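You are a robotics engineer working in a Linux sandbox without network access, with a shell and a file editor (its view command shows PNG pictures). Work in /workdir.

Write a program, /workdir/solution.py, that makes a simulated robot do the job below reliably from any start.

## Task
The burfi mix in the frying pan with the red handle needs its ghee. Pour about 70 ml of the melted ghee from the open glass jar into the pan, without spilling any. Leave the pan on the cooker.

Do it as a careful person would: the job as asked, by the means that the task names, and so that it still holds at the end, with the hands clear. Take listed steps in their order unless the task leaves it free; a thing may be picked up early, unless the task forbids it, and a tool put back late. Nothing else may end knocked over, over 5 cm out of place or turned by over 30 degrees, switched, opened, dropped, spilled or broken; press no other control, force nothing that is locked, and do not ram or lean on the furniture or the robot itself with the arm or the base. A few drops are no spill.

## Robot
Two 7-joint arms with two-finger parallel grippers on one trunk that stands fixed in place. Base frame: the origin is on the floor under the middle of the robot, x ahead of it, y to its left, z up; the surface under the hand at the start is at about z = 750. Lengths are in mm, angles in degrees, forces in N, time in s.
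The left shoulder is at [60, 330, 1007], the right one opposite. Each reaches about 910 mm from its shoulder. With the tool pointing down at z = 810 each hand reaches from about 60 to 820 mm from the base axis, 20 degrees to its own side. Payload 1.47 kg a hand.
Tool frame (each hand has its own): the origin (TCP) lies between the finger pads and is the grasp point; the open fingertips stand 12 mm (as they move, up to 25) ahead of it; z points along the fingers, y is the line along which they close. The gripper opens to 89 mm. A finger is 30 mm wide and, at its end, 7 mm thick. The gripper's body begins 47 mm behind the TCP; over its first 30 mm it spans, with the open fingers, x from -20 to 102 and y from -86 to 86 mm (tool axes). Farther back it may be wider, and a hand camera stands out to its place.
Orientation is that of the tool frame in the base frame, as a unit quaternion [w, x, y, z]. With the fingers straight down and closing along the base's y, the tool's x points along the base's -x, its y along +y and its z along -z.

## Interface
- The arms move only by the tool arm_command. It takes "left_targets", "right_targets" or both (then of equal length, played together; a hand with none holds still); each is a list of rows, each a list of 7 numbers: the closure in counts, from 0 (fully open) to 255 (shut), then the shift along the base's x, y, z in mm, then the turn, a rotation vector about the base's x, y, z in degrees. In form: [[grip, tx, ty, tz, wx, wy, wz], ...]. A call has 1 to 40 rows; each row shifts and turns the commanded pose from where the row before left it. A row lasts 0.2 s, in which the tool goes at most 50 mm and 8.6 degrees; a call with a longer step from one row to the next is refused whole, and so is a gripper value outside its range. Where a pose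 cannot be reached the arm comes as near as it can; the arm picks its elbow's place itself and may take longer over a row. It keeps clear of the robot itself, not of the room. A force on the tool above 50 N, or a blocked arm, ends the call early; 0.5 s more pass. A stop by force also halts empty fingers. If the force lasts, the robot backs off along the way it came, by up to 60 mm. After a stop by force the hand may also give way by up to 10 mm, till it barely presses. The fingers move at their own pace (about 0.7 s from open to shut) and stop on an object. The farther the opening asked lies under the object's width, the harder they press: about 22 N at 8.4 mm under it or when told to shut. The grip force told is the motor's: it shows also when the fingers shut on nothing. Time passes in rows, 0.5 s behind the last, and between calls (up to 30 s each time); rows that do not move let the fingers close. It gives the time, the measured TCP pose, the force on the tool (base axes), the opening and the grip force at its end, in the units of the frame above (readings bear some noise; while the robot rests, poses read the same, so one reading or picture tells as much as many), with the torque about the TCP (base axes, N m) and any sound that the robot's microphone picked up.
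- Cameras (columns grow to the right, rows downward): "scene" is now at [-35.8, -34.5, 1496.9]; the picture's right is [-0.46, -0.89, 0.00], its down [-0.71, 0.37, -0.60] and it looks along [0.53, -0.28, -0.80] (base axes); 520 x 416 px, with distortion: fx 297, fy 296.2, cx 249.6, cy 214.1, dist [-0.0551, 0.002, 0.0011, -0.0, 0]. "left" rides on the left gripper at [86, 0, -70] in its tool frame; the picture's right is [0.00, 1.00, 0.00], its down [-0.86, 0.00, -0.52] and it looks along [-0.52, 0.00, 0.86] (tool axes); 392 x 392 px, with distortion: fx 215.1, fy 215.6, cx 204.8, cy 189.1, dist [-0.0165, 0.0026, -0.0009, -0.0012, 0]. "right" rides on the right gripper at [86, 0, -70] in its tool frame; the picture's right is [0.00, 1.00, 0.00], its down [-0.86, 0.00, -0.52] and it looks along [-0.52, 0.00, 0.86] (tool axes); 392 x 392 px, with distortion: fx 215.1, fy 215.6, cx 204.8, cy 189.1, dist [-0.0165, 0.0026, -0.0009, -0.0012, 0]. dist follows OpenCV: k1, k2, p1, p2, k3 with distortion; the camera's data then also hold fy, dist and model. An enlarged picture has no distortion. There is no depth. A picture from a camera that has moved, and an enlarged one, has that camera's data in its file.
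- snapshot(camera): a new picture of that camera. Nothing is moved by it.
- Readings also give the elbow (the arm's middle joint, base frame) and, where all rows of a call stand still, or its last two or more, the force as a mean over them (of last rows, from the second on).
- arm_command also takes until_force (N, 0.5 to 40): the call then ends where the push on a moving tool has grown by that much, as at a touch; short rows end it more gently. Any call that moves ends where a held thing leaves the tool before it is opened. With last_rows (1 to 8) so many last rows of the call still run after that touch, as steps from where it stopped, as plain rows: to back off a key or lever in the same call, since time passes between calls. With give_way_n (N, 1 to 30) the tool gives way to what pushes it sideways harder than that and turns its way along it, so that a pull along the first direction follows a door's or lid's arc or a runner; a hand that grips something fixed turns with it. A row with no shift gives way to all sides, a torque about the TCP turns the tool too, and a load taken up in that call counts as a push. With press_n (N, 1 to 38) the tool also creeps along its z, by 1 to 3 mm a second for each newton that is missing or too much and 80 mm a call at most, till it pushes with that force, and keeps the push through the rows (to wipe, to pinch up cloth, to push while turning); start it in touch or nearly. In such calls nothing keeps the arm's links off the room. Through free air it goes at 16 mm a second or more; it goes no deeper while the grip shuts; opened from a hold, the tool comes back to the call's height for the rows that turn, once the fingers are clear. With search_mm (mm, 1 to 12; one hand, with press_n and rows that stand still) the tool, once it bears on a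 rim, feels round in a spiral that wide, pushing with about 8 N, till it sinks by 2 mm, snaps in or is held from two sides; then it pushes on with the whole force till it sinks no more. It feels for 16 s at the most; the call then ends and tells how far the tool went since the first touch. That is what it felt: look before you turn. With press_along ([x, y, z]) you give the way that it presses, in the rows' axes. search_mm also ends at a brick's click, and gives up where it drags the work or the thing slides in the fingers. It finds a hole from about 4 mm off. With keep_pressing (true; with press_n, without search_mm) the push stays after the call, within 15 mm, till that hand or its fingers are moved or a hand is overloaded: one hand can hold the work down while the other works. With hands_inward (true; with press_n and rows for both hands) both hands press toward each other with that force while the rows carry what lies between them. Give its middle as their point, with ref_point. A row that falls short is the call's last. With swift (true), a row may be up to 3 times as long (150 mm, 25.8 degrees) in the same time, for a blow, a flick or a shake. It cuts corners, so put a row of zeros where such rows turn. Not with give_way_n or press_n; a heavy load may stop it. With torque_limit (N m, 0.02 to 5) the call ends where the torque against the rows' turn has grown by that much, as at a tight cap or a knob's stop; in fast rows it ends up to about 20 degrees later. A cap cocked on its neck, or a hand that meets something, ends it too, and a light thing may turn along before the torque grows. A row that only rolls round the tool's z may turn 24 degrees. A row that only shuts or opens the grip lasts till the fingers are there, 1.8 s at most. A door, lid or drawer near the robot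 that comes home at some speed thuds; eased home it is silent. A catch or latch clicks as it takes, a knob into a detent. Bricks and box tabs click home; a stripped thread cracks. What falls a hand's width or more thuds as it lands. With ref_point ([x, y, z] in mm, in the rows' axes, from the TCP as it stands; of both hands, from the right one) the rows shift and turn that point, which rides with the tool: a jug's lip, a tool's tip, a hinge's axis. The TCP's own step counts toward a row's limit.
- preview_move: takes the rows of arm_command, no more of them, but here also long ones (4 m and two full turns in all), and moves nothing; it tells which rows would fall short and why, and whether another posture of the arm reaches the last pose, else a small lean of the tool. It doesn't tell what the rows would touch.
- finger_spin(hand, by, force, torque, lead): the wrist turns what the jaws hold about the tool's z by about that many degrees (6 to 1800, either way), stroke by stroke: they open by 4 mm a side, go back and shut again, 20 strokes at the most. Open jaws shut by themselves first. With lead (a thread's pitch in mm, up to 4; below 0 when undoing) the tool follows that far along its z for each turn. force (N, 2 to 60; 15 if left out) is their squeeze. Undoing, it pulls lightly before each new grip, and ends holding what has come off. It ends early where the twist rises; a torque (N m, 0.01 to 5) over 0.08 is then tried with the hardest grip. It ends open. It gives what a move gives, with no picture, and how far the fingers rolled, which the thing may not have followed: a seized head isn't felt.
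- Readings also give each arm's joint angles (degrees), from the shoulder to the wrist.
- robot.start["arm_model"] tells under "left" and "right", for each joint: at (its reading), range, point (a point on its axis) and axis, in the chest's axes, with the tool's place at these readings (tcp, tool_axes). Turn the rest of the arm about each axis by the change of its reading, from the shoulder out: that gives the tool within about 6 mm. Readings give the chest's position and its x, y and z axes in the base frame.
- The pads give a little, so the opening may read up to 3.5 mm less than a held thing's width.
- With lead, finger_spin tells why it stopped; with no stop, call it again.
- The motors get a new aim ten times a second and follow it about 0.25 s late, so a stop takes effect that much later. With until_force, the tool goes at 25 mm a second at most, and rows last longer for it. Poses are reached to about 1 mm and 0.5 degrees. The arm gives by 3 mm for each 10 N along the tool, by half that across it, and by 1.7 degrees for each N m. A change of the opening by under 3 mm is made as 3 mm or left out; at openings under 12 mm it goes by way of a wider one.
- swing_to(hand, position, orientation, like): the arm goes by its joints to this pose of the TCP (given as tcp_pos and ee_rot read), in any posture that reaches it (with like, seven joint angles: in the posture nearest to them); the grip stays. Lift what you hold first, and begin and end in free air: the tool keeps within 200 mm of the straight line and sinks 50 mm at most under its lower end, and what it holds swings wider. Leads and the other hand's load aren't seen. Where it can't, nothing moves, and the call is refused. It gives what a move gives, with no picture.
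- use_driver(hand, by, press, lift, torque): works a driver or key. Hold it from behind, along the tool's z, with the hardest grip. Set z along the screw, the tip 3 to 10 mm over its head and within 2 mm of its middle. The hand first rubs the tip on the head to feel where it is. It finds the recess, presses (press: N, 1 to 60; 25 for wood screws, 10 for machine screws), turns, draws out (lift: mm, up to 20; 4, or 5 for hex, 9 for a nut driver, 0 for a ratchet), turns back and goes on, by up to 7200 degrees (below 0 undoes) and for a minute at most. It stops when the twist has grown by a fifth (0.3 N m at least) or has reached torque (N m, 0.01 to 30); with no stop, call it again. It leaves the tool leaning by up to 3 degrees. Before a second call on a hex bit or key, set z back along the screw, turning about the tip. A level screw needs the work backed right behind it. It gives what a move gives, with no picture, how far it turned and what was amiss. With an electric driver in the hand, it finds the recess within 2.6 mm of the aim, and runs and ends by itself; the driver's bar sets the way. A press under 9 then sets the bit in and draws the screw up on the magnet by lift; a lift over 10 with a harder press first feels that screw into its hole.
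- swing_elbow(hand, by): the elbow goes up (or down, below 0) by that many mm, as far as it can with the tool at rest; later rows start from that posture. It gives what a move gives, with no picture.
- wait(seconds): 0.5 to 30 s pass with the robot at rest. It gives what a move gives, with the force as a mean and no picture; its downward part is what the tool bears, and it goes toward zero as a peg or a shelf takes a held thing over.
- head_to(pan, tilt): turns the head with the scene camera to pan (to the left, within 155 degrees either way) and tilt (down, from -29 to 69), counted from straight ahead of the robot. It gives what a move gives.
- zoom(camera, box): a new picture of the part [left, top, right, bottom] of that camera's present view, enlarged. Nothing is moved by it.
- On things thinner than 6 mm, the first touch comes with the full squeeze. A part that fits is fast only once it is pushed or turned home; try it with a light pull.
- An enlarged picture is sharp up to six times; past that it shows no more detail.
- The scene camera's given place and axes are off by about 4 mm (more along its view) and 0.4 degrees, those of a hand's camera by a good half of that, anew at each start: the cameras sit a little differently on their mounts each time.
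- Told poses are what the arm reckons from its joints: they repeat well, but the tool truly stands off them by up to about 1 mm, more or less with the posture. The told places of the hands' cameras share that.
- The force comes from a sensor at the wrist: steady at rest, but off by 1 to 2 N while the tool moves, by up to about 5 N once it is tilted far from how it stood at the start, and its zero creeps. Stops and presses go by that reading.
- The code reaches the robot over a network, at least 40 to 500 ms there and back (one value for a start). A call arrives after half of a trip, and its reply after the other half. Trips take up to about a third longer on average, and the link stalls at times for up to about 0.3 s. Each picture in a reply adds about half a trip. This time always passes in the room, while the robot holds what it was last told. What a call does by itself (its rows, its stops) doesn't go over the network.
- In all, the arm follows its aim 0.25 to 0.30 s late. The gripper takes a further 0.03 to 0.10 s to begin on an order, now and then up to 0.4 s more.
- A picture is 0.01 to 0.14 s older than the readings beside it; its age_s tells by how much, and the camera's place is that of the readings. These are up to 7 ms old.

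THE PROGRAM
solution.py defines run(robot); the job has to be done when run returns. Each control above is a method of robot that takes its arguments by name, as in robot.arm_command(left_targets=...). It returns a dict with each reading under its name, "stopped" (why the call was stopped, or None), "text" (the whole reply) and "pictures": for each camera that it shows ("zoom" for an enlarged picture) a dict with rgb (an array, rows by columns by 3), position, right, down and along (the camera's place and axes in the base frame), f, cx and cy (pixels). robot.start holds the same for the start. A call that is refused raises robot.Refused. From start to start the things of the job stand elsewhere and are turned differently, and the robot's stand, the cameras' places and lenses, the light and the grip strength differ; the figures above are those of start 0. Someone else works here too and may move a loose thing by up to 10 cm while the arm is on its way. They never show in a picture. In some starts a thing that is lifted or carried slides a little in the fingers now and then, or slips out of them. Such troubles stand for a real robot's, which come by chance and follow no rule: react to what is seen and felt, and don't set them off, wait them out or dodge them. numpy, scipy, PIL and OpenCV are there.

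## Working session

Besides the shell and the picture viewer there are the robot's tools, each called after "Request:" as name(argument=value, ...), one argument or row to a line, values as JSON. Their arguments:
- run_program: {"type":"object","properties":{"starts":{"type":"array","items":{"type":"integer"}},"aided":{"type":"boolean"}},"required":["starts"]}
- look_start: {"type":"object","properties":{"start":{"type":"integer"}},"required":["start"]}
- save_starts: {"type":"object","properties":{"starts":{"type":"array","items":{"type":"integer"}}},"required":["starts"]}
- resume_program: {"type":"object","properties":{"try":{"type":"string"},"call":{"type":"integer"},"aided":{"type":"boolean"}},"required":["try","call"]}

Start 0 reads:
clock: 0.0
left_tcp_pos: [386.5, 62.8, 1152.4]
left_ee_rot: [0.0, -0.001, 1.0, 0.0]
left_contact_force: [0.0, 0.0, 0.0]
left_wrist_torque: [0.0, 0.0, 0.0]
left_opening: 88.7
left_grasp_force: 0.1
left_joint angles: [43.7, -8.6, -3.8, 95.7, -0.6, 92.9, -140.1]
left_elbow: [68.0, 327.0, 1305.1]
right_tcp_pos: [357.1, -294.6, 1118.3]
right_ee_rot: [0.001, -0.001, 1.0, 0.002]
right_contact_force: [0.0, 0.0, 0.0]
right_wrist_torque: [0.0, 0.0, 0.0]
right_opening: 88.7
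right_grasp_force: 0.0
right_joint angles: [74.9, -51.1, -37.5, 120.1, -29.0, 102.4, -137.8]
right_elbow: [37.9, -533.0, 1224.2]
chest position: [-0.0, 0.1, 1006.8]
chest axes: [[1.0, 0.0004, 0.0], [-0.0004, 1.0, 0.0], [0.0, 0.0, 1.0]]
head pan, tilt: [-27.5, 53.2]
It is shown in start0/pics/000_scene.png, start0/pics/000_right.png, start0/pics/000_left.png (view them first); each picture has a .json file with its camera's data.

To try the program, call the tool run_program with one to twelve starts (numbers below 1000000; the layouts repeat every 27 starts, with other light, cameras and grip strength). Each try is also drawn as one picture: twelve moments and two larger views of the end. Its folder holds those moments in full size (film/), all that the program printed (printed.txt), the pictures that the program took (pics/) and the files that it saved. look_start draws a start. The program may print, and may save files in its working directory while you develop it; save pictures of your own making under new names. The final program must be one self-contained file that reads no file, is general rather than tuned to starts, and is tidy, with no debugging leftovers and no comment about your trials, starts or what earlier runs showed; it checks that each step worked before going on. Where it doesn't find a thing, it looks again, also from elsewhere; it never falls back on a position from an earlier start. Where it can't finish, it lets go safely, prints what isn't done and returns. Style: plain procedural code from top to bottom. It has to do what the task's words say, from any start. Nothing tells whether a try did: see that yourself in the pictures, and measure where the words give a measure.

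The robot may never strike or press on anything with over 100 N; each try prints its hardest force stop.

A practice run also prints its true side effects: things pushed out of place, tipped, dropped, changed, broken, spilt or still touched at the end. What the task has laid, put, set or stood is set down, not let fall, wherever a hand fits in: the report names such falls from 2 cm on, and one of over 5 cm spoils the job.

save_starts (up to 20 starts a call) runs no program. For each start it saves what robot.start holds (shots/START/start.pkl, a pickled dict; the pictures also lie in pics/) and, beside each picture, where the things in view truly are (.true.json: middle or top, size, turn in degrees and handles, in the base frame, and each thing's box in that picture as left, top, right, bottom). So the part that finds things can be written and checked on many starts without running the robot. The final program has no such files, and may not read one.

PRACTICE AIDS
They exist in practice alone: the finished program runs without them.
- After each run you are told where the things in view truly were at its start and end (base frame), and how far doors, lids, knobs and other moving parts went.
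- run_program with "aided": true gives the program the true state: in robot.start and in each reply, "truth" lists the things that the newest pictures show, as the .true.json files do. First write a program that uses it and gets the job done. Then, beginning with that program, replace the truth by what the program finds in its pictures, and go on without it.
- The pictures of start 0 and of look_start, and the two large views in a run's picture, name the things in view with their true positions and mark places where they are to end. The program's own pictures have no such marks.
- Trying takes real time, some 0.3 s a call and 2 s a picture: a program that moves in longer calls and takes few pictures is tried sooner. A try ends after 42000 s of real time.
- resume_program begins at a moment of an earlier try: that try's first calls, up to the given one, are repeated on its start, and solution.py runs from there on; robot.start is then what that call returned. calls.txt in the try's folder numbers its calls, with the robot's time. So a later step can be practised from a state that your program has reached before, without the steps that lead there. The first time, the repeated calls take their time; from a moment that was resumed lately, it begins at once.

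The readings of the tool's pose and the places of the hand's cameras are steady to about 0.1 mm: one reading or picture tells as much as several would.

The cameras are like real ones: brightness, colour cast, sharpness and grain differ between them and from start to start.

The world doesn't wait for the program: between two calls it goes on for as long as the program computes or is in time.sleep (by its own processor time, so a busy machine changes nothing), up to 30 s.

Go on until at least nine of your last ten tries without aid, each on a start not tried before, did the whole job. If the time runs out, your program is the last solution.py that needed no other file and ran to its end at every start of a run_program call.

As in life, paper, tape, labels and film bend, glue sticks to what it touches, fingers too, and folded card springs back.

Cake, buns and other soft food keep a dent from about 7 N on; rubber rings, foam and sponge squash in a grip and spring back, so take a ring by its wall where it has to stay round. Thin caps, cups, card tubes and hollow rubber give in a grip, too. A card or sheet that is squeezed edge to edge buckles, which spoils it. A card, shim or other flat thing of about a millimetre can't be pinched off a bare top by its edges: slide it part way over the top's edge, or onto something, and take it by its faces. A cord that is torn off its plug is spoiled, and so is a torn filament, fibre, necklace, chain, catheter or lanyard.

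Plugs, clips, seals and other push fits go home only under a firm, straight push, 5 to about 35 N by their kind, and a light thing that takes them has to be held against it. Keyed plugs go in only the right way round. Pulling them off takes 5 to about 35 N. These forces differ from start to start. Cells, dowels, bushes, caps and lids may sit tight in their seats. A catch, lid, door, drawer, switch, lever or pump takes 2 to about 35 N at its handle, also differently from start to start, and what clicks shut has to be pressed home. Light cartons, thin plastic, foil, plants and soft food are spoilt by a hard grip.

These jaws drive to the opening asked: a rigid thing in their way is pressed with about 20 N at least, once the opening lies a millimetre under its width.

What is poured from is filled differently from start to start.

```bash
cd /workdir; ls -laR . | head -50; cat start0/pics/*.json; nproc; free -g; python3 -c "import cv2, numpy, scipy; print(cv2.__version__, numpy.__version__, scipy.__version__)"
```

```text
.:
total 16
drwxr-xr-x  4 agent agent 4096 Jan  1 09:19 .
drwxr-xr-x 22 root  root  4096 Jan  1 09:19 ..
drwxr-xr-x  2 agent agent 4096 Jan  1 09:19 pics
drwxr-xr-x  3 agent agent 4096 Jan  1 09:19 start0

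./pics:
total 8
drwxr-xr-x 2 agent agent 4096 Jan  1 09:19 .
drwxr-xr-x 4 agent agent 4096 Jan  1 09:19 ..

./start0:
total 12
drwxr-xr-x 3 agent agent 4096 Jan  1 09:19 .
drwxr-xr-x 4 agent agent 4096 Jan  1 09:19 ..
drwxr-xr-x 2 agent agent 4096 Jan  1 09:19 pics

./start0/pics:
total 756
drwxr-xr-x 2 agent agent   4096 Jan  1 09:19 .
drwxr-xr-x 3 agent agent   4096 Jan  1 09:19 ..
-rw-r--r-- 1 agent agent    272 Jan  1  1970 000_left.json
-rw-r--r-- 1 agent agent 203360 Jan  1  1970 000_left.png
-rw-r--r-- 1 agent agent    275 Jan  1  1970 000_right.json
-rw-r--r-- 1 agent agent 246872 Jan  1  1970 000_right.png
-rw-r--r-- 1 agent agent    271 Jan  1  1970 000_scene.json
-rw-r--r-- 1 agent agent 298654 Jan  1  1970 000_scene.png
{"position": [300.5, 61.3, 1222.8], "right": [-0.0006, 1.0, 0.0011], "down": [0.8572, -0.0001, 0.5151], "along": [0.5151, 0.0013, -0.8572], "f": 215.1, "cx": 204.8, "cy": 189.1, "fy": 215.6, "dist": [-0.0165, 0.0026, -0.0009, -0.0012, 0], "model": "radial", "age_s": 0.05}{"position": [271.1, -296.5, 1186.7], "right": [-0.0008, 1.0, 0.0043], "down": [0.8558, -0.0016, 0.5174], "along": [0.5174, 0.0041, -0.8558], "f": 215.1, "cx": 204.8, "cy": 189.1, "fy": 215.6, "dist": [-0.0165, 0.0026, -0.0009, -0.0012, 0], "model": "radial", "age_s": 0.041}{"position": [-35.8, -34.5, 1496.9], "right": [-0.4615, -0.8871, 0.0], "down": [-0.7107, 0.3697, -0.5985], "along": [0.5309, -0.2762, -0.8011], "f": 297.0, "cx": 249.6, "cy": 214.1, "fy": 296.2, "dist": [-0.0551, 0.002, 0.0011, -0.0, 0], "model": "radial", "age_s": 0.02}2
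               total        used        free      shared  buff/cache   available
Mem:               3           0           3           0           0           3
Swap:              0           0           0
4.12.0 2.3.5 1.16.1
```

View /workdir/start0/pics/000_scene.png

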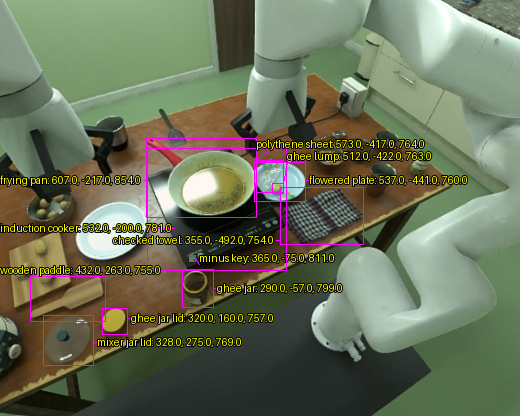

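View /workdir/start0/pics/000_right.png

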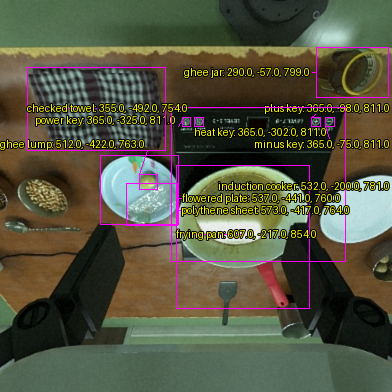

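View /workdir/start0/pics/000_left.png

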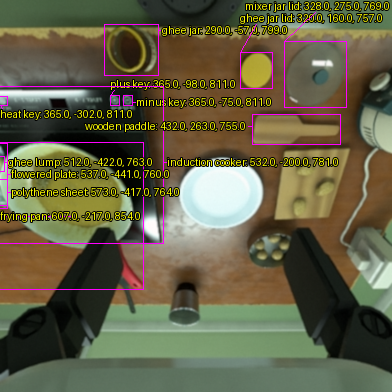

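Request:
save_starts(
  starts=[0,1,2,3,4,5,6,7,8,9,10,11,12,13,14,15,16,17,18,19],
)

```text
shots/0: start.pkl, pics/000_scene.true.json, pics/000_right.true.json, pics/000_left.true.json
shots/1: start.pkl, pics/000_scene.true.json, pics/000_right.true.json, pics/000_left.true.json
shots/2: start.pkl, pics/000_scene.true.json, pics/000_right.true.json, pics/000_left.true.json
shots/3: start.pkl, pics/000_scene.true.json, pics/000_right.true.json, pics/000_left.true.json
shots/4: start.pkl, pics/000_scene.true.json, pics/000_right.true.json, pics/000_left.true.json
shots/5: start.pkl, pics/000_scene.true.json, pics/000_right.true.json, pics/000_left.true.json
shots/6: start.pkl, pics/000_scene.true.json, pics/000_right.true.json, pics/000_left.true.json
shots/7: start.pkl, pics/000_scene.true.json, pics/000_right.true.json, pics/000_left.true.json
shots/8: start.pkl, pics/000_scene.true.json, pics/000_right.true.json, pics/000_left.true.json
shots/9: start.pkl, pics/000_scene.true.json, pics/000_right.true.json, pics/000_left.true.json
shots/10: start.pkl, pics/000_scene.true.json, pics/000_right.true.json, pics/000_left.true.json
shots/11: start.pkl, pics/000_scene.true.json, pics/000_right.true.json, pics/000_left.true.json
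shots/12: start.pkl, pics/000_scene.true.json, pics/000_right.true.json, pics/000_left.true.json
shots/13: start.pkl, pics/000_scene.true.json, pics/000_right.true.json, pics/000_left.true.json
shots/14: start.pkl, pics/000_scene.true.json, pics/000_right.true.json, pics/000_left.true.json
shots/15: start.pkl, pics/000_scene.true.json, pics/000_right.true.json, pics/000_left.true.json
shots/16: start.pkl, pics/000_scene.true.json, pics/000_right.true.json, pics/000_left.true.json
shots/17: start.pkl, pics/000_scene.true.json, pics/000_right.true.json, pics/000_left.true.json
shots/18: start.pkl, pics/000_scene.true.json, pics/000_right.true.json, pics/000_left.true.json
shots/19: start.pkl, pics/000_scene.true.json, pics/000_right.true.json, pics/000_left.true.json
```

Request:
save_starts(
  starts=[20,21,22,23,24,25,26,27,28,29,30,31,32,33,34,35,36,37,38,39],
)

```text
shots/20: start.pkl, pics/000_scene.true.json, pics/000_right.true.json, pics/000_left.true.json
shots/21: start.pkl, pics/000_scene.true.json, pics/000_right.true.json, pics/000_left.true.json
shots/22: start.pkl, pics/000_scene.true.json, pics/000_right.true.json, pics/000_left.true.json
shots/23: start.pkl, pics/000_scene.true.json, pics/000_right.true.json, pics/000_left.true.json
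shots/24: start.pkl, pics/000_scene.true.json, pics/000_right.true.json, pics/000_left.true.json
shots/25: start.pkl, pics/000_scene.true.json, pics/000_right.true.json, pics/000_left.true.json
shots/26: start.pkl, pics/000_scene.true.json, pics/000_right.true.json, pics/000_left.true.json
shots/27: start.pkl, pics/000_scene.true.json, pics/000_right.true.json, pics/000_left.true.json
shots/28: start.pkl, pics/000_scene.true.json, pics/000_right.true.json, pics/000_left.true.json
shots/29: start.pkl, pics/000_scene.true.json, pics/000_right.true.json, pics/000_left.true.json
shots/30: start.pkl, pics/000_scene.true.json, pics/000_right.true.json, pics/000_left.true.json
shots/31: start.pkl, pics/000_scene.true.json, pics/000_right.true.json, pics/000_left.true.json
shots/32: start.pkl, pics/000_scene.true.json, pics/000_right.true.json, pics/000_left.true.json
shots/33: start.pkl, pics/000_scene.true.json, pics/000_right.true.json, pics/000_left.true.json
shots/34: start.pkl, pics/000_scene.true.json, pics/000_right.true.json, pics/000_left.true.json
shots/35: start.pkl, pics/000_scene.true.json, pics/000_right.true.json, pics/000_left.true.json
shots/36: start.pkl, pics/000_scene.true.json, pics/000_right.true.json, pics/000_left.true.json
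shots/37: start.pkl, pics/000_scene.true.json, pics/000_right.true.json, pics/000_left.true.json
shots/38: start.pkl, pics/000_scene.true.json, pics/000_right.true.json, pics/000_left.true.json
shots/39: start.pkl, pics/000_scene.true.json, pics/000_right.true.json, pics/000_left.true.json
```

```bash
cd /workdir; ls shots/0 shots/0/pics; cat shots/0/pics/000_scene.true.json; python3 -c "
import pickle
s=pickle.load(open('shots/0/start.pkl','rb'))
for k,v in s.items():
    if k=='pictures':
        for c,p in v.items(): print(c,{a:(b.shape if a=='rgb' else b) for a,b in p.items()})
    else: print(k,':',v)
"
```

```text
shots/0:
pics
start.pkl

shots/0/pics:
000_left.json
000_left.png
000_left.true.json
000_right.json
000_right.png
000_right.true.json
000_scene.json
000_scene.png
000_scene.true.json
{"time_s": 0.0, "things": [{"name": "ghee jar", "centre": [290.0, -57.0, 799.0], "size": [68.0, 68.0, 98.0], "yaw": -170.0, "tilt": 0, "foot_top_z": [750.0, 848.0], "box": [182, 269, 213, 307]}, {"name": "frying pan", "centre": [607.0, -217.0, 854.0], "size": [361.0, 267.0, 83.0], "yaw": -3.0, "tilt": 0, "foot_top_z": [812.0, 895.0], "handles": [[739.0, -124.0, 882.0]], "box": [146, 138, 256, 217]}, {"name": "heat key", "centre": [365.0, -302.0, 811.0], "handles": [[365.0, -302.0, 812.0]], "moves": "slides", "axis": [0.0, 0.0, -1.0], "now": -0.0, "shut_open": [0.0, 0.0]}, {"name": "power key", "centre": [365.0, -325.0, 811.0], "handles": [[365.0, -325.0, 812.0]], "moves": "slides", "axis": [0.0, 0.0, -1.0], "now": -0.0, "shut_open": [0.0, 0.0]}, {"name": "plus key", "centre": [365.0, -98.0, 811.0], "handles": [[365.0, -98.0, 812.0]], "moves": "slides", "axis": [0.0, 0.0, -1.0], "now": -0.0, "shut_open": [0.0, 0.0]}, {"name": "minus key", "centre": [365.0, -75.0, 811.0], "handles":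 [[365.0, -75.0, 812.0]], "moves": "slides", "axis": [0.0, 0.0, -1.0], "now": -0.0, "shut_open": [0.0, 0.0], "box": [189, 255, 195, 261]}, {"name": "induction cooker", "centre": [532.0, -200.0, 781.0], "size": [300.0, 376.0, 62.0], "yaw": 90.0, "tilt": 0, "foot_top_z": [750.0, 812.0], "box": [147, 148, 286, 270]}, {"name": "ghee lump", "centre": [512.0, -422.0, 763.0], "corners": [[494.0, -422.0, 759.0], [515.0, -442.0, 759.0], [530.0, -422.0, 766.0], [507.0, -402.0, 766.0]], "top_z": 772.0, "box": [272, 183, 283, 193]}, {"name": "ghee jar lid", "centre": [320.0, 160.0, 757.0], "size": [58.0, 57.0, 15.0], "yaw": 90.0, "tilt": 0, "foot_top_z": [750.0, 765.0], "box": [102, 308, 127, 334]}, {"name": "checked towel", "centre": [355.0, -492.0, 754.0], "corners": [[294.0, -609.0, 757.0], [419.0, -606.0, 756.0], [435.0, -389.0, 757.0], [295.0, -378.0, 751.0]], "top_z": 768.0, "own_corners": [[412.0, -598.0, 751.0], [410.0, -374.0, 751.0], [291.0, -390.0, 763.0], [294.0, -609.0, 757.0]], "lies_open": 0.34, "box": [280, 187, 363, 244]}, {"name": "flowered plate", "centre": [537.0, -441.0, 760.0], "size": [183.0, 183.0, 21.0], "yaw": 90.0, "tilt": 0, "foot_top_z": [750.0, 771.0], "box": [254, 162, 305, 201]}, {"name": "polythene sheet", "centre": [573.0, -417.0, 764.0], "corners": [[512.0, -375.0, 768.0], [587.0, -489.0, 769.0], [635.0, -459.0, 771.0], [563.0, -344.0, 776.0]], "top_z": 797.0, "own_corners": [[635.0, -459.0, 771.0], [563.0, -344.0, 776.0], [565.0, -357.0, 777.0], [618.0, -458.0, 797.0]], "lies_open": 0.44, "box": [256, 160, 283, 192]}, {"name": "wooden paddle", "centre": [432.0, 263.0, 755.0], "size": [185.0, 62.0, 10.0], "yaw": 90.0, "tilt": 0, "foot_top_z": [750.0, 760.0], "box": [30, 276, 105, 321]}, {"name": "mixer jar lid", "centre": [328.0, 275.0, 769.0], "size":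 [112.0, 112.0, 38.0], "yaw": 90.0, "tilt": 0, "foot_top_z": [750.0, 788.0], "box": [43, 315, 93, 365]}]}stopped : None
text : clock: 0.0
left_tcp_pos: [386.5, 62.8, 1152.4]
left_ee_rot: [0.0, -0.001, 1.0, 0.0]
left_contact_force: [0.0, 0.0, 0.0]
left_wrist_torque: [0.0, 0.0, 0.0]
left_opening: 88.7
left_grasp_force: 0.1
left_joint angles: [43.7, -8.6, -3.8, 95.7, -0.6, 92.9, -140.1]
left_elbow: [68.0, 327.0, 1305.1]
right_tcp_pos: [357.1, -294.6, 1118.3]
right_ee_rot: [0.001, -0.001, 1.0, 0.002]
right_contact_force: [0.0, 0.0, 0.0]
right_wrist_torque: [0.0, 0.0, 0.0]
right_opening: 88.7
right_grasp_force: 0.0
right_joint angles: [74.9, -51.1, -37.5, 120.1, -29.0, 102.4, -137.8]
right_elbow: [37.9, -533.0, 1224.2]
chest position: [-0.0, 0.1, 1006.8]
chest axes: [[1.0, 0.0004, 0.0], [-0.0004, 1.0, 0.0], [0.0, 0.0, 1.0]]
head pan, tilt: [-27.5, 53.2]
clock : 0.0
left_tcp_pos : [386.5, 62.8, 1152.4]
left_ee_rot : [0.0, -0.001, 1.0, 0.0]
left_contact_force : [0.0, 0.0, 0.0]
left_wrist_torque : [0.0, 0.0, 0.0]
left_opening : 88.7
left_grasp_force : 0.1
left_joint angles : [43.7, -8.6, -3.8, 95.7, -0.6, 92.9, -140.1]
left_elbow : [68.0, 327.0, 1305.1]
right_tcp_pos : [357.1, -294.6, 1118.3]
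right_ee_rot : [0.001, -0.001, 1.0, 0.002]
right_contact_force : [0.0, 0.0, 0.0]
right_wrist_torque : [0.0, 0.0, 0.0]
right_opening : 88.7
right_grasp_force : 0.0
right_joint angles : [74.9, -51.1, -37.5, 120.1, -29.0, 102.4, -137.8]
right_elbow : [37.9, -533.0, 1224.2]
chest position : [-0.0, 0.1, 1006.8]
chest axes : [[1.0, 0.0004, 0.0], [-0.0004, 1.0, 0.0], [0.0, 0.0, 1.0]]
head pan, tilt : [-27.5, 53.2]
scene {'position': array([ -35.8,  -34.5, 1496.9]), 'right': array([-0.4615, -0.8871,  0.    ]), 'down': array([-0.7107,  0.3697, -0.5985]), 'along': array([ 0.5309, -0.2762, -0.8011]), 'f': 297.0, 'cx': 249.6, 'cy': 214.1, 'fy': 296.2, 'dist': array([-0.0551,  0.002 ,  0.0011, -0.    ,  0.    ]), 'model': 'radial', 'age_s': 0.02, 'rgb': (416, 520, 3)}
right {'position': array([ 271.1, -296.5, 1186.7]), 'right': array([-8.0e-04,  1.0e+00,  4.3e-03]), 'down': array([ 0.8558, -0.0016,  0.5174]), 'along': array([ 0.5174,  0.0041, -0.8558]), 'f': 215.1, 'cx': 204.8, 'cy': 189.1, 'fy': 215.6, 'dist': array([-0.0165,  0.0026, -0.0009, -0.0012,  0.    ]), 'model': 'radial', 'age_s': 0.041, 'rgb': (392, 392, 3)}
left {'position': array([ 300.5,   61.3, 1222.8]), 'right': array([-6.0e-04,  1.0e+00,  1.1e-03]), 'down': array([ 8.572e-01, -1.000e-04,  5.151e-01]), 'along': array([ 0.5151,  0.0013, -0.8572]), 'f': 215.1, 'cx': 204.8, 'cy': 189.1, 'fy': 215.6, 'dist': array([-0.0165,  0.0026, -0.0009, -0.0012,  0.    ]), 'model': 'radial', 'age_s': 0.05, 'rgb': (392, 392, 3)}
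arm_model : {'left': {'at': [43.65, -8.65, -3.83, 95.74, -0.56, 92.89, -140.13], 'range': [[-175.0, 175.0], [-116.0, 118.0], [-175.0, 175.0], [-3.0, 181.0], [-175.0, 175.0], [-95.0, 178.0], [-175.0, 175.0]], 'point': [[60.0, 330.0, 0.0], [60.0, 330.0, 0.0], [28.1, 360.4, 289.7], [68.0, 327.2, 297.5], [328.2, 111.2, 392.2], [328.2, 111.2, 392.2], [386.5, 62.4, 295.2]], 'axis': [[0.0, 0.0, -1.0], [0.6903, 0.7235, 0.0], [0.1088, -0.1038, -0.9886], [0.641, 0.7675, -0.01], [-0.7669, 0.6398, -0.0504], [0.6406, 0.7678, -0.0003], [0.0002, 0.0003, 1.0]], 'slides': [False, False, False, False, False, False, False], 'tcp': [386.5, 62.4, 145.4], 'tool_axes': [[-1.0, -0.0006, 0.0002], [-0.0006, 1.0, -0.0003], [-0.0002, -0.0003, -1.0]]}, 'right': {'at': [74.88, -51.06, -37.49, 120.08, -28.99, 102.44, -137.83], 'range': [[-175.0, 175.0], [-116.0, 118.0], [-175.0, 175.0], [-3.0, 181.0], [-175.0, 175.0], [-95.0, 178.0], [-175.0, 175.0]], 'point': [[60.0, -330.0, 0.0], [60.0, -330.0, 0.0], [0.6, -550.0, 184.1], [38.2, -533.1, 216.5], [300.0, -346.4, 357.7], [300.0, -346.4, 357.7], [356.5, -295.0, 261.0]], 'axis': [[0.0, 0.0, 1.0], [-0.9654, 0.2608, 0.0], [-0.2029, -0.7509, 0.6285], [-0.6662, 0.5762, 0.4734], [0.7227, 0.6556, 0.219], [-0.672, 0.7406, 0.0006], [0.0024, 0.003, -1.0]], 'slides': [False, False, False, False, False, False, False], 'tcp': [356.9, -294.6, 111.2], 'tool_axes': [[-1.0, -0.0009, -0.0024], [-0.0009, 1.0, 0.003], [0.0024, 0.003, -1.0]]}}
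```

```bash
cd /workdir; cat > summ.py <<'E'
import pickle, json, glob, numpy as np
for i in range(40):
    s=pickle.load(open(f'shots/{i}/start.pkl','rb'))
    T={}
    for c in ['scene','left','right']:
        for t in json.load(open(f'shots/{i}/pics/000_{c}.true.json'))['things']:
            T.setdefault(t['name'],t)
    j=T.get('ghee jar'); p=T.get('frying pan'); c=T.get('induction cooker')
    print(i,'JAR',j and (j['centre'],j['size'],j['foot_top_z']),'PAN',p and (p['centre'],p['size'],p['yaw'],p['foot_top_z'],p['handles']),'CK',c and (c['centre'],c['size'],c['yaw']))
    print('     L',s['left_tcp_pos'],'R',s['right_tcp_pos'],s['head pan, tilt'],s['chest position'], [k for k in T if k not in('ghee jar','frying pan','induction cooker') and 'key' not in k] if i<3 else '')
E
python3 summ.py
python3 -c "
from PIL import Image
for k in range(0,27,9):
    im=Image.new('RGB',(520*3,416*3))
    for i in range(9):
        im.paste(Image.open(f'shots/{k+i}/pics/000_scene.png'),(520*(i%3),416*(i//3)))
    im.save(f'pics/m{k}.png')
"
```

```text
0 JAR ([290.0, -57.0, 799.0], [68.0, 68.0, 98.0], [750.0, 848.0]) PAN ([607.0, -217.0, 854.0], [361.0, 267.0, 83.0], -3.0, [812.0, 895.0], [[739.0, -124.0, 882.0]]) CK ([532.0, -200.0, 781.0], [300.0, 376.0, 62.0], 90.0)
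     L [386.5, 62.8, 1152.4] R [357.1, -294.6, 1118.3] [-27.5, 53.2] [-0.0, 0.1, 1006.8] ['ghee lump', 'ghee jar lid', 'checked towel', 'flowered plate', 'polythene sheet', 'wooden paddle', 'mixer jar lid']
1 JAR ([357.0, 80.0, 799.0], [68.0, 68.0, 98.0], [750.0, 848.0]) PAN ([580.0, -208.0, 854.0], [361.0, 267.0, 83.0], -108.0, [812.0, 895.0], [[637.0, -359.0, 882.0]]) CK ([532.0, -200.0, 781.0], [300.0, 376.0, 62.0], 90.0)
     L [370.6, 127.1, 1125.2] R [341.6, -191.2, 1174.0] [-24.6, 59.5] [0.1, 0.0, 1007.1] ['ghee jar lid', 'wooden paddle', 'mixer jar lid', 'speed knob', 'burfi portion', 'white plate']
2 JAR ([310.0, 24.0, 799.0], [68.0, 68.0, 98.0], [750.0, 848.0]) PAN ([593.0, -197.0, 854.0], [361.0, 267.0, 83.0], -62.0, [812.0, 895.0], [[741.0, -263.0, 882.0]]) CK ([532.0, -200.0, 781.0], [300.0, 376.0, 62.0], 90.0)
     L [370.2, 129.1, 1100.4] R [338.1, -197.9, 1131.2] [-27.0, 56.6] [-0.0, -0.1, 1007.1] ['ghee jar lid', 'wooden paddle', 'mixer jar lid', 'speed knob', 'burfi portion', 'white plate', 'mixer grinder', 'wooden board']
3 JAR ([326.0, 23.0, 799.0], [68.0, 68.0, 98.0], [750.0, 848.0]) PAN ([564.0, -191.0, 854.0], [361.0, 267.0, 83.0], 3.0, [812.0, 895.0], [[686.0, -85.0, 882.0]]) CK ([532.0, -200.0, 781.0], [300.0, 376.0, 62.0], 90.0)
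     L [390.1, 39.1, 1070.7] R [402.6, -227.7, 1106.6] [-7.5, 54.2] [0.2, -0.1, 1007.0] 
4 JAR ([333.0, 65.0, 799.0], [68.0, 68.0, 98.0], [750.0, 848.0]) PAN ([573.0, -199.0, 854.0], [361.0, 267.0, 83.0], -29.0, [812.0, 895.0], [[733.0, -174.0, 882.0]]) CK ([532.0, -200.0, 781.0], [300.0, 376.0, 62.0], 90.0)
     L [380.4, 91.8, 1105.5] R [317.8, -229.0, 1142.2] [-4.3, 54.0] [-0.0, -0.1, 1007.1] 
5 JAR ([340.0, 105.0, 799.0], [68.0, 68.0, 98.0], [750.0, 848.0]) PAN ([482.0, -189.0, 854.0], [361.0, 267.0, 83.0], -162.0, [812.0, 895.0], [[393.0, -324.0, 882.0]]) CK ([532.0, -150.0, 781.0], [300.0, 376.0, 62.0], 90.0)
     L [361.5, 150.2, 1108.1] R [334.6, -203.0, 1178.2] [-29.0, 59.7] [-0.1, -0.2, 1007.2] 
6 JAR ([368.0, 133.0, 799.0], [68.0, 68.0, 98.0], [750.0, 848.0]) PAN ([573.0, -140.0, 854.0], [361.0, 267.0, 83.0], 12.0, [812.0, 895.0], [[676.0, -15.0, 882.0]]) CK ([582.0, -100.0, 781.0], [300.0, 376.0, 62.0], 90.0)
     L [370.7, 126.6, 1117.6] R [368.8, -132.8, 1152.2] [-14.5, 46.6] [0.3, 0.0, 1006.9] 
7 JAR ([257.0, 103.0, 799.0], [68.0, 68.0, 98.0], [750.0, 848.0]) PAN ([521.0, -142.0, 854.0], [361.0, 267.0, 83.0], 142.0, [812.0, 895.0], [[359.0, -142.0, 882.0]]) CK ([482.0, -150.0, 781.0], [300.0, 376.0, 62.0], 90.0)
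     L [366.0, 139.1, 1148.0] R [352.9, -171.0, 1168.5] [-2.8, 60.1] [-0.1, 0.0, 1006.9] 
8 JAR ([361.0, 71.0, 799.0], [68.0, 68.0, 98.0], [750.0, 848.0]) PAN ([535.0, -139.0, 854.0], [361.0, 267.0, 83.0], -3.0, [812.0, 895.0], [[667.0, -45.0, 882.0]]) CK ([532.0, -150.0, 781.0], [300.0, 376.0, 62.0], 90.0)
     L [380.1, 92.9, 1141.6] R [330.9, -209.3, 1152.0] [-24.9, 54.3] [-0.1, -0.1, 1007.0] 
9 JAR ([433.0, 68.0, 799.0], [68.0, 68.0, 98.0], [750.0, 848.0]) PAN ([587.0, -215.0, 854.0], [361.0, 267.0, 83.0], 117.0, [812.0, 895.0], [[440.0, -149.0, 882.0]]) CK ([532.0, -200.0, 781.0], [300.0, 376.0, 62.0], 90.0)
     L [380.0, 93.5, 1193.7] R [311.7, -237.4, 1166.3] [-20.9, 50.4] [0.2, 0.1, 1007.0] 
10 JAR ([308.0, 76.0, 799.0], [68.0, 68.0, 98.0], [750.0, 848.0]) PAN ([580.0, -122.0, 854.0], [361.0, 267.0, 83.0], -100.0, [812.0, 895.0], [[657.0, -264.0, 882.0]]) CK ([532.0, -150.0, 781.0], [300.0, 376.0, 62.0], 90.0)
     L [355.1, 165.1, 1147.0] R [354.0, -167.2, 1127.1] [-5.3, 60.4] [-0.0, 0.1, 1006.9] 
11 JAR ([253.0, 164.0, 799.0], [68.0, 68.0, 98.0], [750.0, 848.0]) PAN ([433.0, -76.0, 854.0], [361.0, 267.0, 83.0], -9.0, [812.0, 895.0], [[574.0, 3.0, 882.0]]) CK ([482.0, -100.0, 781.0], [300.0, 376.0, 62.0], 90.0)
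     L [343.6, 189.4, 1168.6] R [373.9, -116.6, 1119.0] [-14.3, 56.7] [0.1, -0.0, 1006.9] 
12 JAR ([436.0, 84.0, 799.0], [68.0, 68.0, 98.0], [750.0, 848.0]) PAN ([589.0, -163.0, 854.0], [361.0, 267.0, 83.0], 43.0, [812.0, 895.0], [[613.0, -4.0, 882.0]]) CK ([582.0, -150.0, 781.0], [300.0, 376.0, 62.0], 90.0)
     L [369.0, 131.4, 1143.3] R [378.3, -267.0, 1103.5] [-25.5, 52.9] [-0.1, 0.1, 1007.1] 
13 JAR ([389.0, 37.0, 799.0], [68.0, 68.0, 98.0], [750.0, 848.0]) PAN ([556.0, -213.0, 854.0], [361.0, 267.0, 83.0], -136.0, [812.0, 895.0], [[534.0, -373.0, 882.0]]) CK ([582.0, -200.0, 781.0], [300.0, 376.0, 62.0], 90.0)
     L [381.6, 86.6, 1130.6] R [351.5, -172.8, 1138.3] [-23.7, 50.1] [-0.0, 0.1, 1006.9] 
14 JAR ([360.0, 164.0, 799.0], [68.0, 68.0, 98.0], [750.0, 848.0]) PAN ([552.0, -131.0, 854.0], [361.0, 267.0, 83.0], 114.0, [812.0, 895.0], [[409.0, -57.0, 882.0]]) CK ([482.0, -150.0, 781.0], [300.0, 376.0, 62.0], 90.0)
     L [411.5, 211.4, 1103.8] R [359.5, -155.4, 1125.3] [0.0, 56.4] [-0.0, -0.0, 1007.0] 
15 JAR ([377.0, 65.0, 799.0], [68.0, 68.0, 98.0], [750.0, 848.0]) PAN ([539.0, -164.0, 854.0], [361.0, 267.0, 83.0], -44.0, [812.0, 895.0], [[700.0, -182.0, 882.0]]) CK ([532.0, -150.0, 781.0], [300.0, 376.0, 62.0], 90.0)
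     L [375.6, 113.9, 1186.0] R [404.2, -224.7, 1103.4] [-27.1, 56.8] [0.1, -0.0, 1007.0] 
16 JAR ([238.0, -51.0, 799.0], [68.0, 68.0, 98.0], [750.0, 848.0]) PAN ([532.0, -134.0, 854.0], [361.0, 267.0, 83.0], -145.0, [812.0, 895.0], [[484.0, -288.0, 882.0]]) CK ([482.0, -150.0, 781.0], [300.0, 376.0, 62.0], 90.0)
     L [317.0, 41.6, 1183.2] R [364.0, -286.9, 1125.6] [-4.5, 53.9] [0.1, -0.1, 1007.1] 
17 JAR ([243.0, 121.0, 799.0], [68.0, 68.0, 98.0], [750.0, 848.0]) PAN ([457.0, -119.0, 854.0], [361.0, 267.0, 83.0], 82.0, [812.0, 895.0], [[375.0, 20.0, 882.0]]) CK ([482.0, -100.0, 781.0], [300.0, 376.0, 62.0], 90.0)
     L [359.6, 154.5, 1194.9] R [341.6, -191.7, 1161.0] [-2.5, 55.5] [0.0, -0.1, 1007.1] 
18 JAR ([348.0, 137.0, 799.0], [68.0, 68.0, 98.0], [750.0, 848.0]) PAN ([552.0, -155.0, 854.0], [361.0, 267.0, 83.0], -174.0, [812.0, 895.0], [[435.0, -267.0, 882.0]]) CK ([582.0, -100.0, 781.0], [300.0, 376.0, 62.0], 90.0)
     L [358.1, 158.7, 1144.8] R [365.6, -141.0, 1114.2] [-18.7, 53.3] [-0.0, -0.1, 1007.0] 
19 JAR ([367.0, 164.0, 799.0], [68.0, 68.0, 98.0], [750.0, 848.0]) PAN ([576.0, -98.0, 854.0], [361.0, 267.0, 83.0], 24.0, [812.0, 895.0], [[651.0, 45.0, 882.0]]) CK ([582.0, -100.0, 781.0], [300.0, 376.0, 62.0], 90.0)
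     L [400.8, 232.0, 1191.1] R [355.9, -163.6, 1109.6] [-9.7, 48.4] [-0.1, 0.0, 1006.9] 
20 JAR ([318.0, 68.0, 799.0], [68.0, 68.0, 98.0], [750.0, 848.0]) PAN ([497.0, -193.0, 854.0], [361.0, 267.0, 83.0], -176.0, [812.0, 895.0], [[378.0, -302.0, 882.0]]) CK ([532.0, -150.0, 781.0], [300.0, 376.0, 62.0], 90.0)
     L [384.7, 77.0, 1129.5] R [318.1, -228.1, 1188.4] [-4.0, 58.8] [-0.1, -0.2, 1007.0] 
21 JAR ([263.0, 113.0, 799.0], [68.0, 68.0, 98.0], [750.0, 848.0]) PAN ([534.0, -153.0, 854.0], [361.0, 267.0, 83.0], 68.0, [812.0, 895.0], [[488.0, 2.0, 882.0]]) CK ([482.0, -150.0, 781.0], [300.0, 376.0, 62.0], 90.0)
     L [371.3, 125.0, 1199.7] R [414.5, -205.9, 1094.4] [-23.9, 64.5] [-0.0, -0.1, 1007.1] 
22 JAR ([326.0, 105.0, 799.0], [68.0, 68.0, 98.0], [750.0, 848.0]) PAN ([471.0, -117.0, 854.0], [361.0, 267.0, 83.0], 173.0, [812.0, 895.0], [[333.0, -201.0, 882.0]]) CK ([532.0, -150.0, 781.0], [300.0, 376.0, 62.0], 90.0)
     L [375.7, 110.5, 1100.2] R [403.1, -227.8, 1106.8] [-11.0, 51.0] [-0.1, -0.1, 1006.8] 
23 JAR ([413.0, 207.0, 799.0], [68.0, 68.0, 98.0], [750.0, 848.0]) PAN ([509.0, -150.0, 854.0], [361.0, 267.0, 83.0], -170.0, [812.0, 895.0], [[403.0, -272.0, 882.0]]) CK ([532.0, -100.0, 781.0], [300.0, 376.0, 62.0], 90.0)
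     L [330.9, 209.0, 1128.8] R [375.2, -113.3, 1111.5] [-5.9, 42.3] [0.1, 0.0, 1007.1] 
24 JAR ([312.0, 28.0, 799.0], [68.0, 68.0, 98.0], [750.0, 848.0]) PAN ([581.0, -236.0, 854.0], [361.0, 267.0, 83.0], -163.0, [812.0, 895.0], [[489.0, -369.0, 882.0]]) CK ([532.0, -200.0, 781.0], [300.0, 376.0, 62.0], 90.0)
     L [385.6, 64.6, 1151.3] R [376.7, -269.2, 1116.9] [-18.8, 59.1] [-0.0, -0.0, 1007.1] 
25 JAR ([338.0, 76.0, 799.0], [68.0, 68.0, 98.0], [750.0, 848.0]) PAN ([639.0, -155.0, 854.0], [361.0, 267.0, 83.0], 163.0, [812.0, 895.0], [[489.0, -215.0, 882.0]]) CK None
     L [374.4, 115.9, 1145.8] R [328.2, -213.6, 1169.2] [0.3, 55.2] [-0.1, -0.1, 1007.2] 
26 JAR ([419.0, 68.0, 799.0], [68.0, 68.0, 98.0], [750.0, 848.0]) PAN ([526.0, -203.0, 854.0], [361.0, 267.0, 83.0], -64.0, [812.0, 895.0], [[671.0, -274.0, 882.0]]) CK ([582.0, -200.0, 781.0], [300.0, 376.0, 62.0], 90.0)
     L [367.0, 136.6, 1153.4] R [328.7, -213.1, 1144.1] [-14.1, 56.0] [-0.0, -0.3, 1007.0] 
27 JAR ([290.0, -57.0, 799.0], [68.0, 68.0, 98.0], [750.0, 848.0]) PAN ([607.0, -217.0, 854.0], [361.0, 267.0, 83.0], -3.0, [812.0, 895.0], [[738.0, -124.0, 882.0]]) CK None
     L [318.6, 35.1, 1136.0] R [279.0, -274.8, 1193.9] [-2.2, 50.9] [0.0, -0.1, 1007.0] 
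28 JAR ([357.0, 80.0, 799.0], [68.0, 68.0, 98.0], [750.0, 848.0]) PAN ([580.0, -208.0, 854.0], [361.0, 267.0, 83.0], -108.0, [812.0, 895.0], [[637.0, -359.0, 882.0]]) CK ([532.0, -200.0, 781.0], [300.0, 376.0, 62.0], 90.0)
     L [359.1, 157.7, 1149.6] R [351.9, -171.3, 1138.1] [-18.5, 55.4] [0.1, 0.0, 1007.1] 
29 JAR ([310.0, 24.0, 799.0], [68.0, 68.0, 98.0], [750.0, 848.0]) PAN ([593.0, -197.0, 854.0], [361.0, 267.0, 83.0], -62.0, [812.0, 895.0], [[741.0, -263.0, 882.0]]) CK ([532.0, -200.0, 781.0], [300.0, 376.0, 62.0], 90.0)
     L [377.2, 105.1, 1168.8] R [319.6, -226.6, 1162.3] [-9.3, 57.8] [0.0, 0.0, 1007.0] 
30 JAR ([326.0, 23.0, 799.0], [68.0, 68.0, 98.0], [750.0, 848.0]) PAN ([564.0, -191.0, 854.0], [361.0, 267.0, 83.0], 3.0, [812.0, 895.0], [[686.0, -85.0, 882.0]]) CK ([532.0, -200.0, 781.0], [300.0, 376.0, 62.0], 90.0)
     L [487.7, 93.3, 1130.1] R [379.2, -265.2, 1117.0] [-27.5, 62.2] [0.1, -0.1, 1007.1] 
31 JAR ([333.0, 65.0, 799.0], [68.0, 68.0, 98.0], [750.0, 848.0]) PAN ([573.0, -199.0, 854.0], [361.0, 267.0, 83.0], -29.0, [812.0, 895.0], [[733.0, -174.0, 882.0]]) CK ([532.0, -200.0, 781.0], [300.0, 376.0, 62.0], 90.0)
     L [366.2, 139.0, 1096.0] R [354.4, -166.6, 1122.7] [-24.4, 54.7] [0.1, -0.1, 1006.9] 
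32 JAR ([340.0, 105.0, 799.0], [68.0, 68.0, 98.0], [750.0, 848.0]) PAN ([483.0, -189.0, 854.0], [361.0, 267.0, 83.0], -162.0, [812.0, 895.0], [[393.0, -323.0, 882.0]]) CK ([532.0, -150.0, 781.0], [300.0, 376.0, 62.0], 90.0)
     L [378.4, 102.0, 1166.6] R [351.0, -173.6, 1193.9] [-16.4, 58.0] [0.0, 0.1, 1007.2] 
33 JAR ([368.0, 133.0, 799.0], [68.0, 68.0, 98.0], [750.0, 848.0]) PAN ([573.0, -140.0, 854.0], [361.0, 267.0, 83.0], 12.0, [812.0, 895.0], [[676.0, -15.0, 882.0]]) CK None
     L [370.4, 128.3, 1173.1] R [339.4, -196.0, 1156.8] [-11.9, 50.9] [-0.0, -0.1, 1006.7] 
34 JAR ([257.0, 103.0, 799.0], [68.0, 68.0, 98.0], [750.0, 848.0]) PAN ([521.0, -142.0, 854.0], [361.0, 267.0, 83.0], 142.0, [812.0, 895.0], [[359.0, -142.0, 882.0]]) CK ([482.0, -150.0, 781.0], [300.0, 376.0, 62.0], 90.0)
     L [364.6, 142.4, 1157.8] R [340.7, -193.0, 1117.1] [-12.3, 51.2] [-0.0, 0.0, 1007.0] 
35 JAR ([361.0, 71.0, 799.0], [68.0, 68.0, 98.0], [750.0, 848.0]) PAN ([535.0, -139.0, 854.0], [361.0, 267.0, 83.0], -3.0, [812.0, 895.0], [[667.0, -45.0, 882.0]]) CK ([532.0, -150.0, 781.0], [300.0, 376.0, 62.0], 90.0)
     L [367.7, 135.0, 1106.6] R [360.5, -152.4, 1169.9] [-5.6, 46.0] [0.1, -0.1, 1007.0] 
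36 JAR ([433.0, 68.0, 799.0], [68.0, 68.0, 98.0], [750.0, 848.0]) PAN ([587.0, -215.0, 854.0], [361.0, 267.0, 83.0], 117.0, [812.0, 895.0], [[440.0, -148.0, 882.0]]) CK ([532.0, -200.0, 781.0], [300.0, 376.0, 62.0], 90.0)
     L [383.0, 82.2, 1166.8] R [390.0, -248.2, 1092.8] [-25.7, 45.9] [0.0, -0.0, 1007.0] 
37 JAR ([308.0, 76.0, 799.0], [68.0, 68.0, 98.0], [750.0, 848.0]) PAN ([580.0, -122.0, 854.0], [361.0, 267.0, 83.0], -100.0, [812.0, 895.0], [[657.0, -264.0, 882.0]]) CK ([532.0, -150.0, 781.0], [300.0, 376.0, 62.0], 90.0)
     L [372.8, 122.4, 1142.1] R [344.7, -185.2, 1187.6] [-5.4, 62.1] [0.0, 0.0, 1007.0] 
38 JAR ([253.0, 164.0, 799.0], [68.0, 68.0, 98.0], [750.0, 848.0]) PAN ([433.0, -76.0, 854.0], [361.0, 267.0, 83.0], -9.0, [812.0, 895.0], [[574.0, 3.0, 882.0]]) CK ([482.0, -100.0, 781.0], [300.0, 376.0, 62.0], 90.0)
     L [404.5, 225.2, 1144.6] R [370.1, -127.7, 1121.3] [-0.7, 57.0] [0.1, 0.1, 1007.0] 
39 JAR ([436.0, 84.0, 799.0], [68.0, 68.0, 98.0], [750.0, 848.0]) PAN ([589.0, -163.0, 854.0], [361.0, 267.0, 83.0], 43.0, [812.0, 895.0], [[613.0, -4.0, 882.0]]) CK ([582.0, -150.0, 781.0], [300.0, 376.0, 62.0], 90.0)
     L [366.3, 139.0, 1132.0] R [354.8, -166.0, 1097.1] [-12.0, 45.2] [-0.0, -0.1, 1007.0] 
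```

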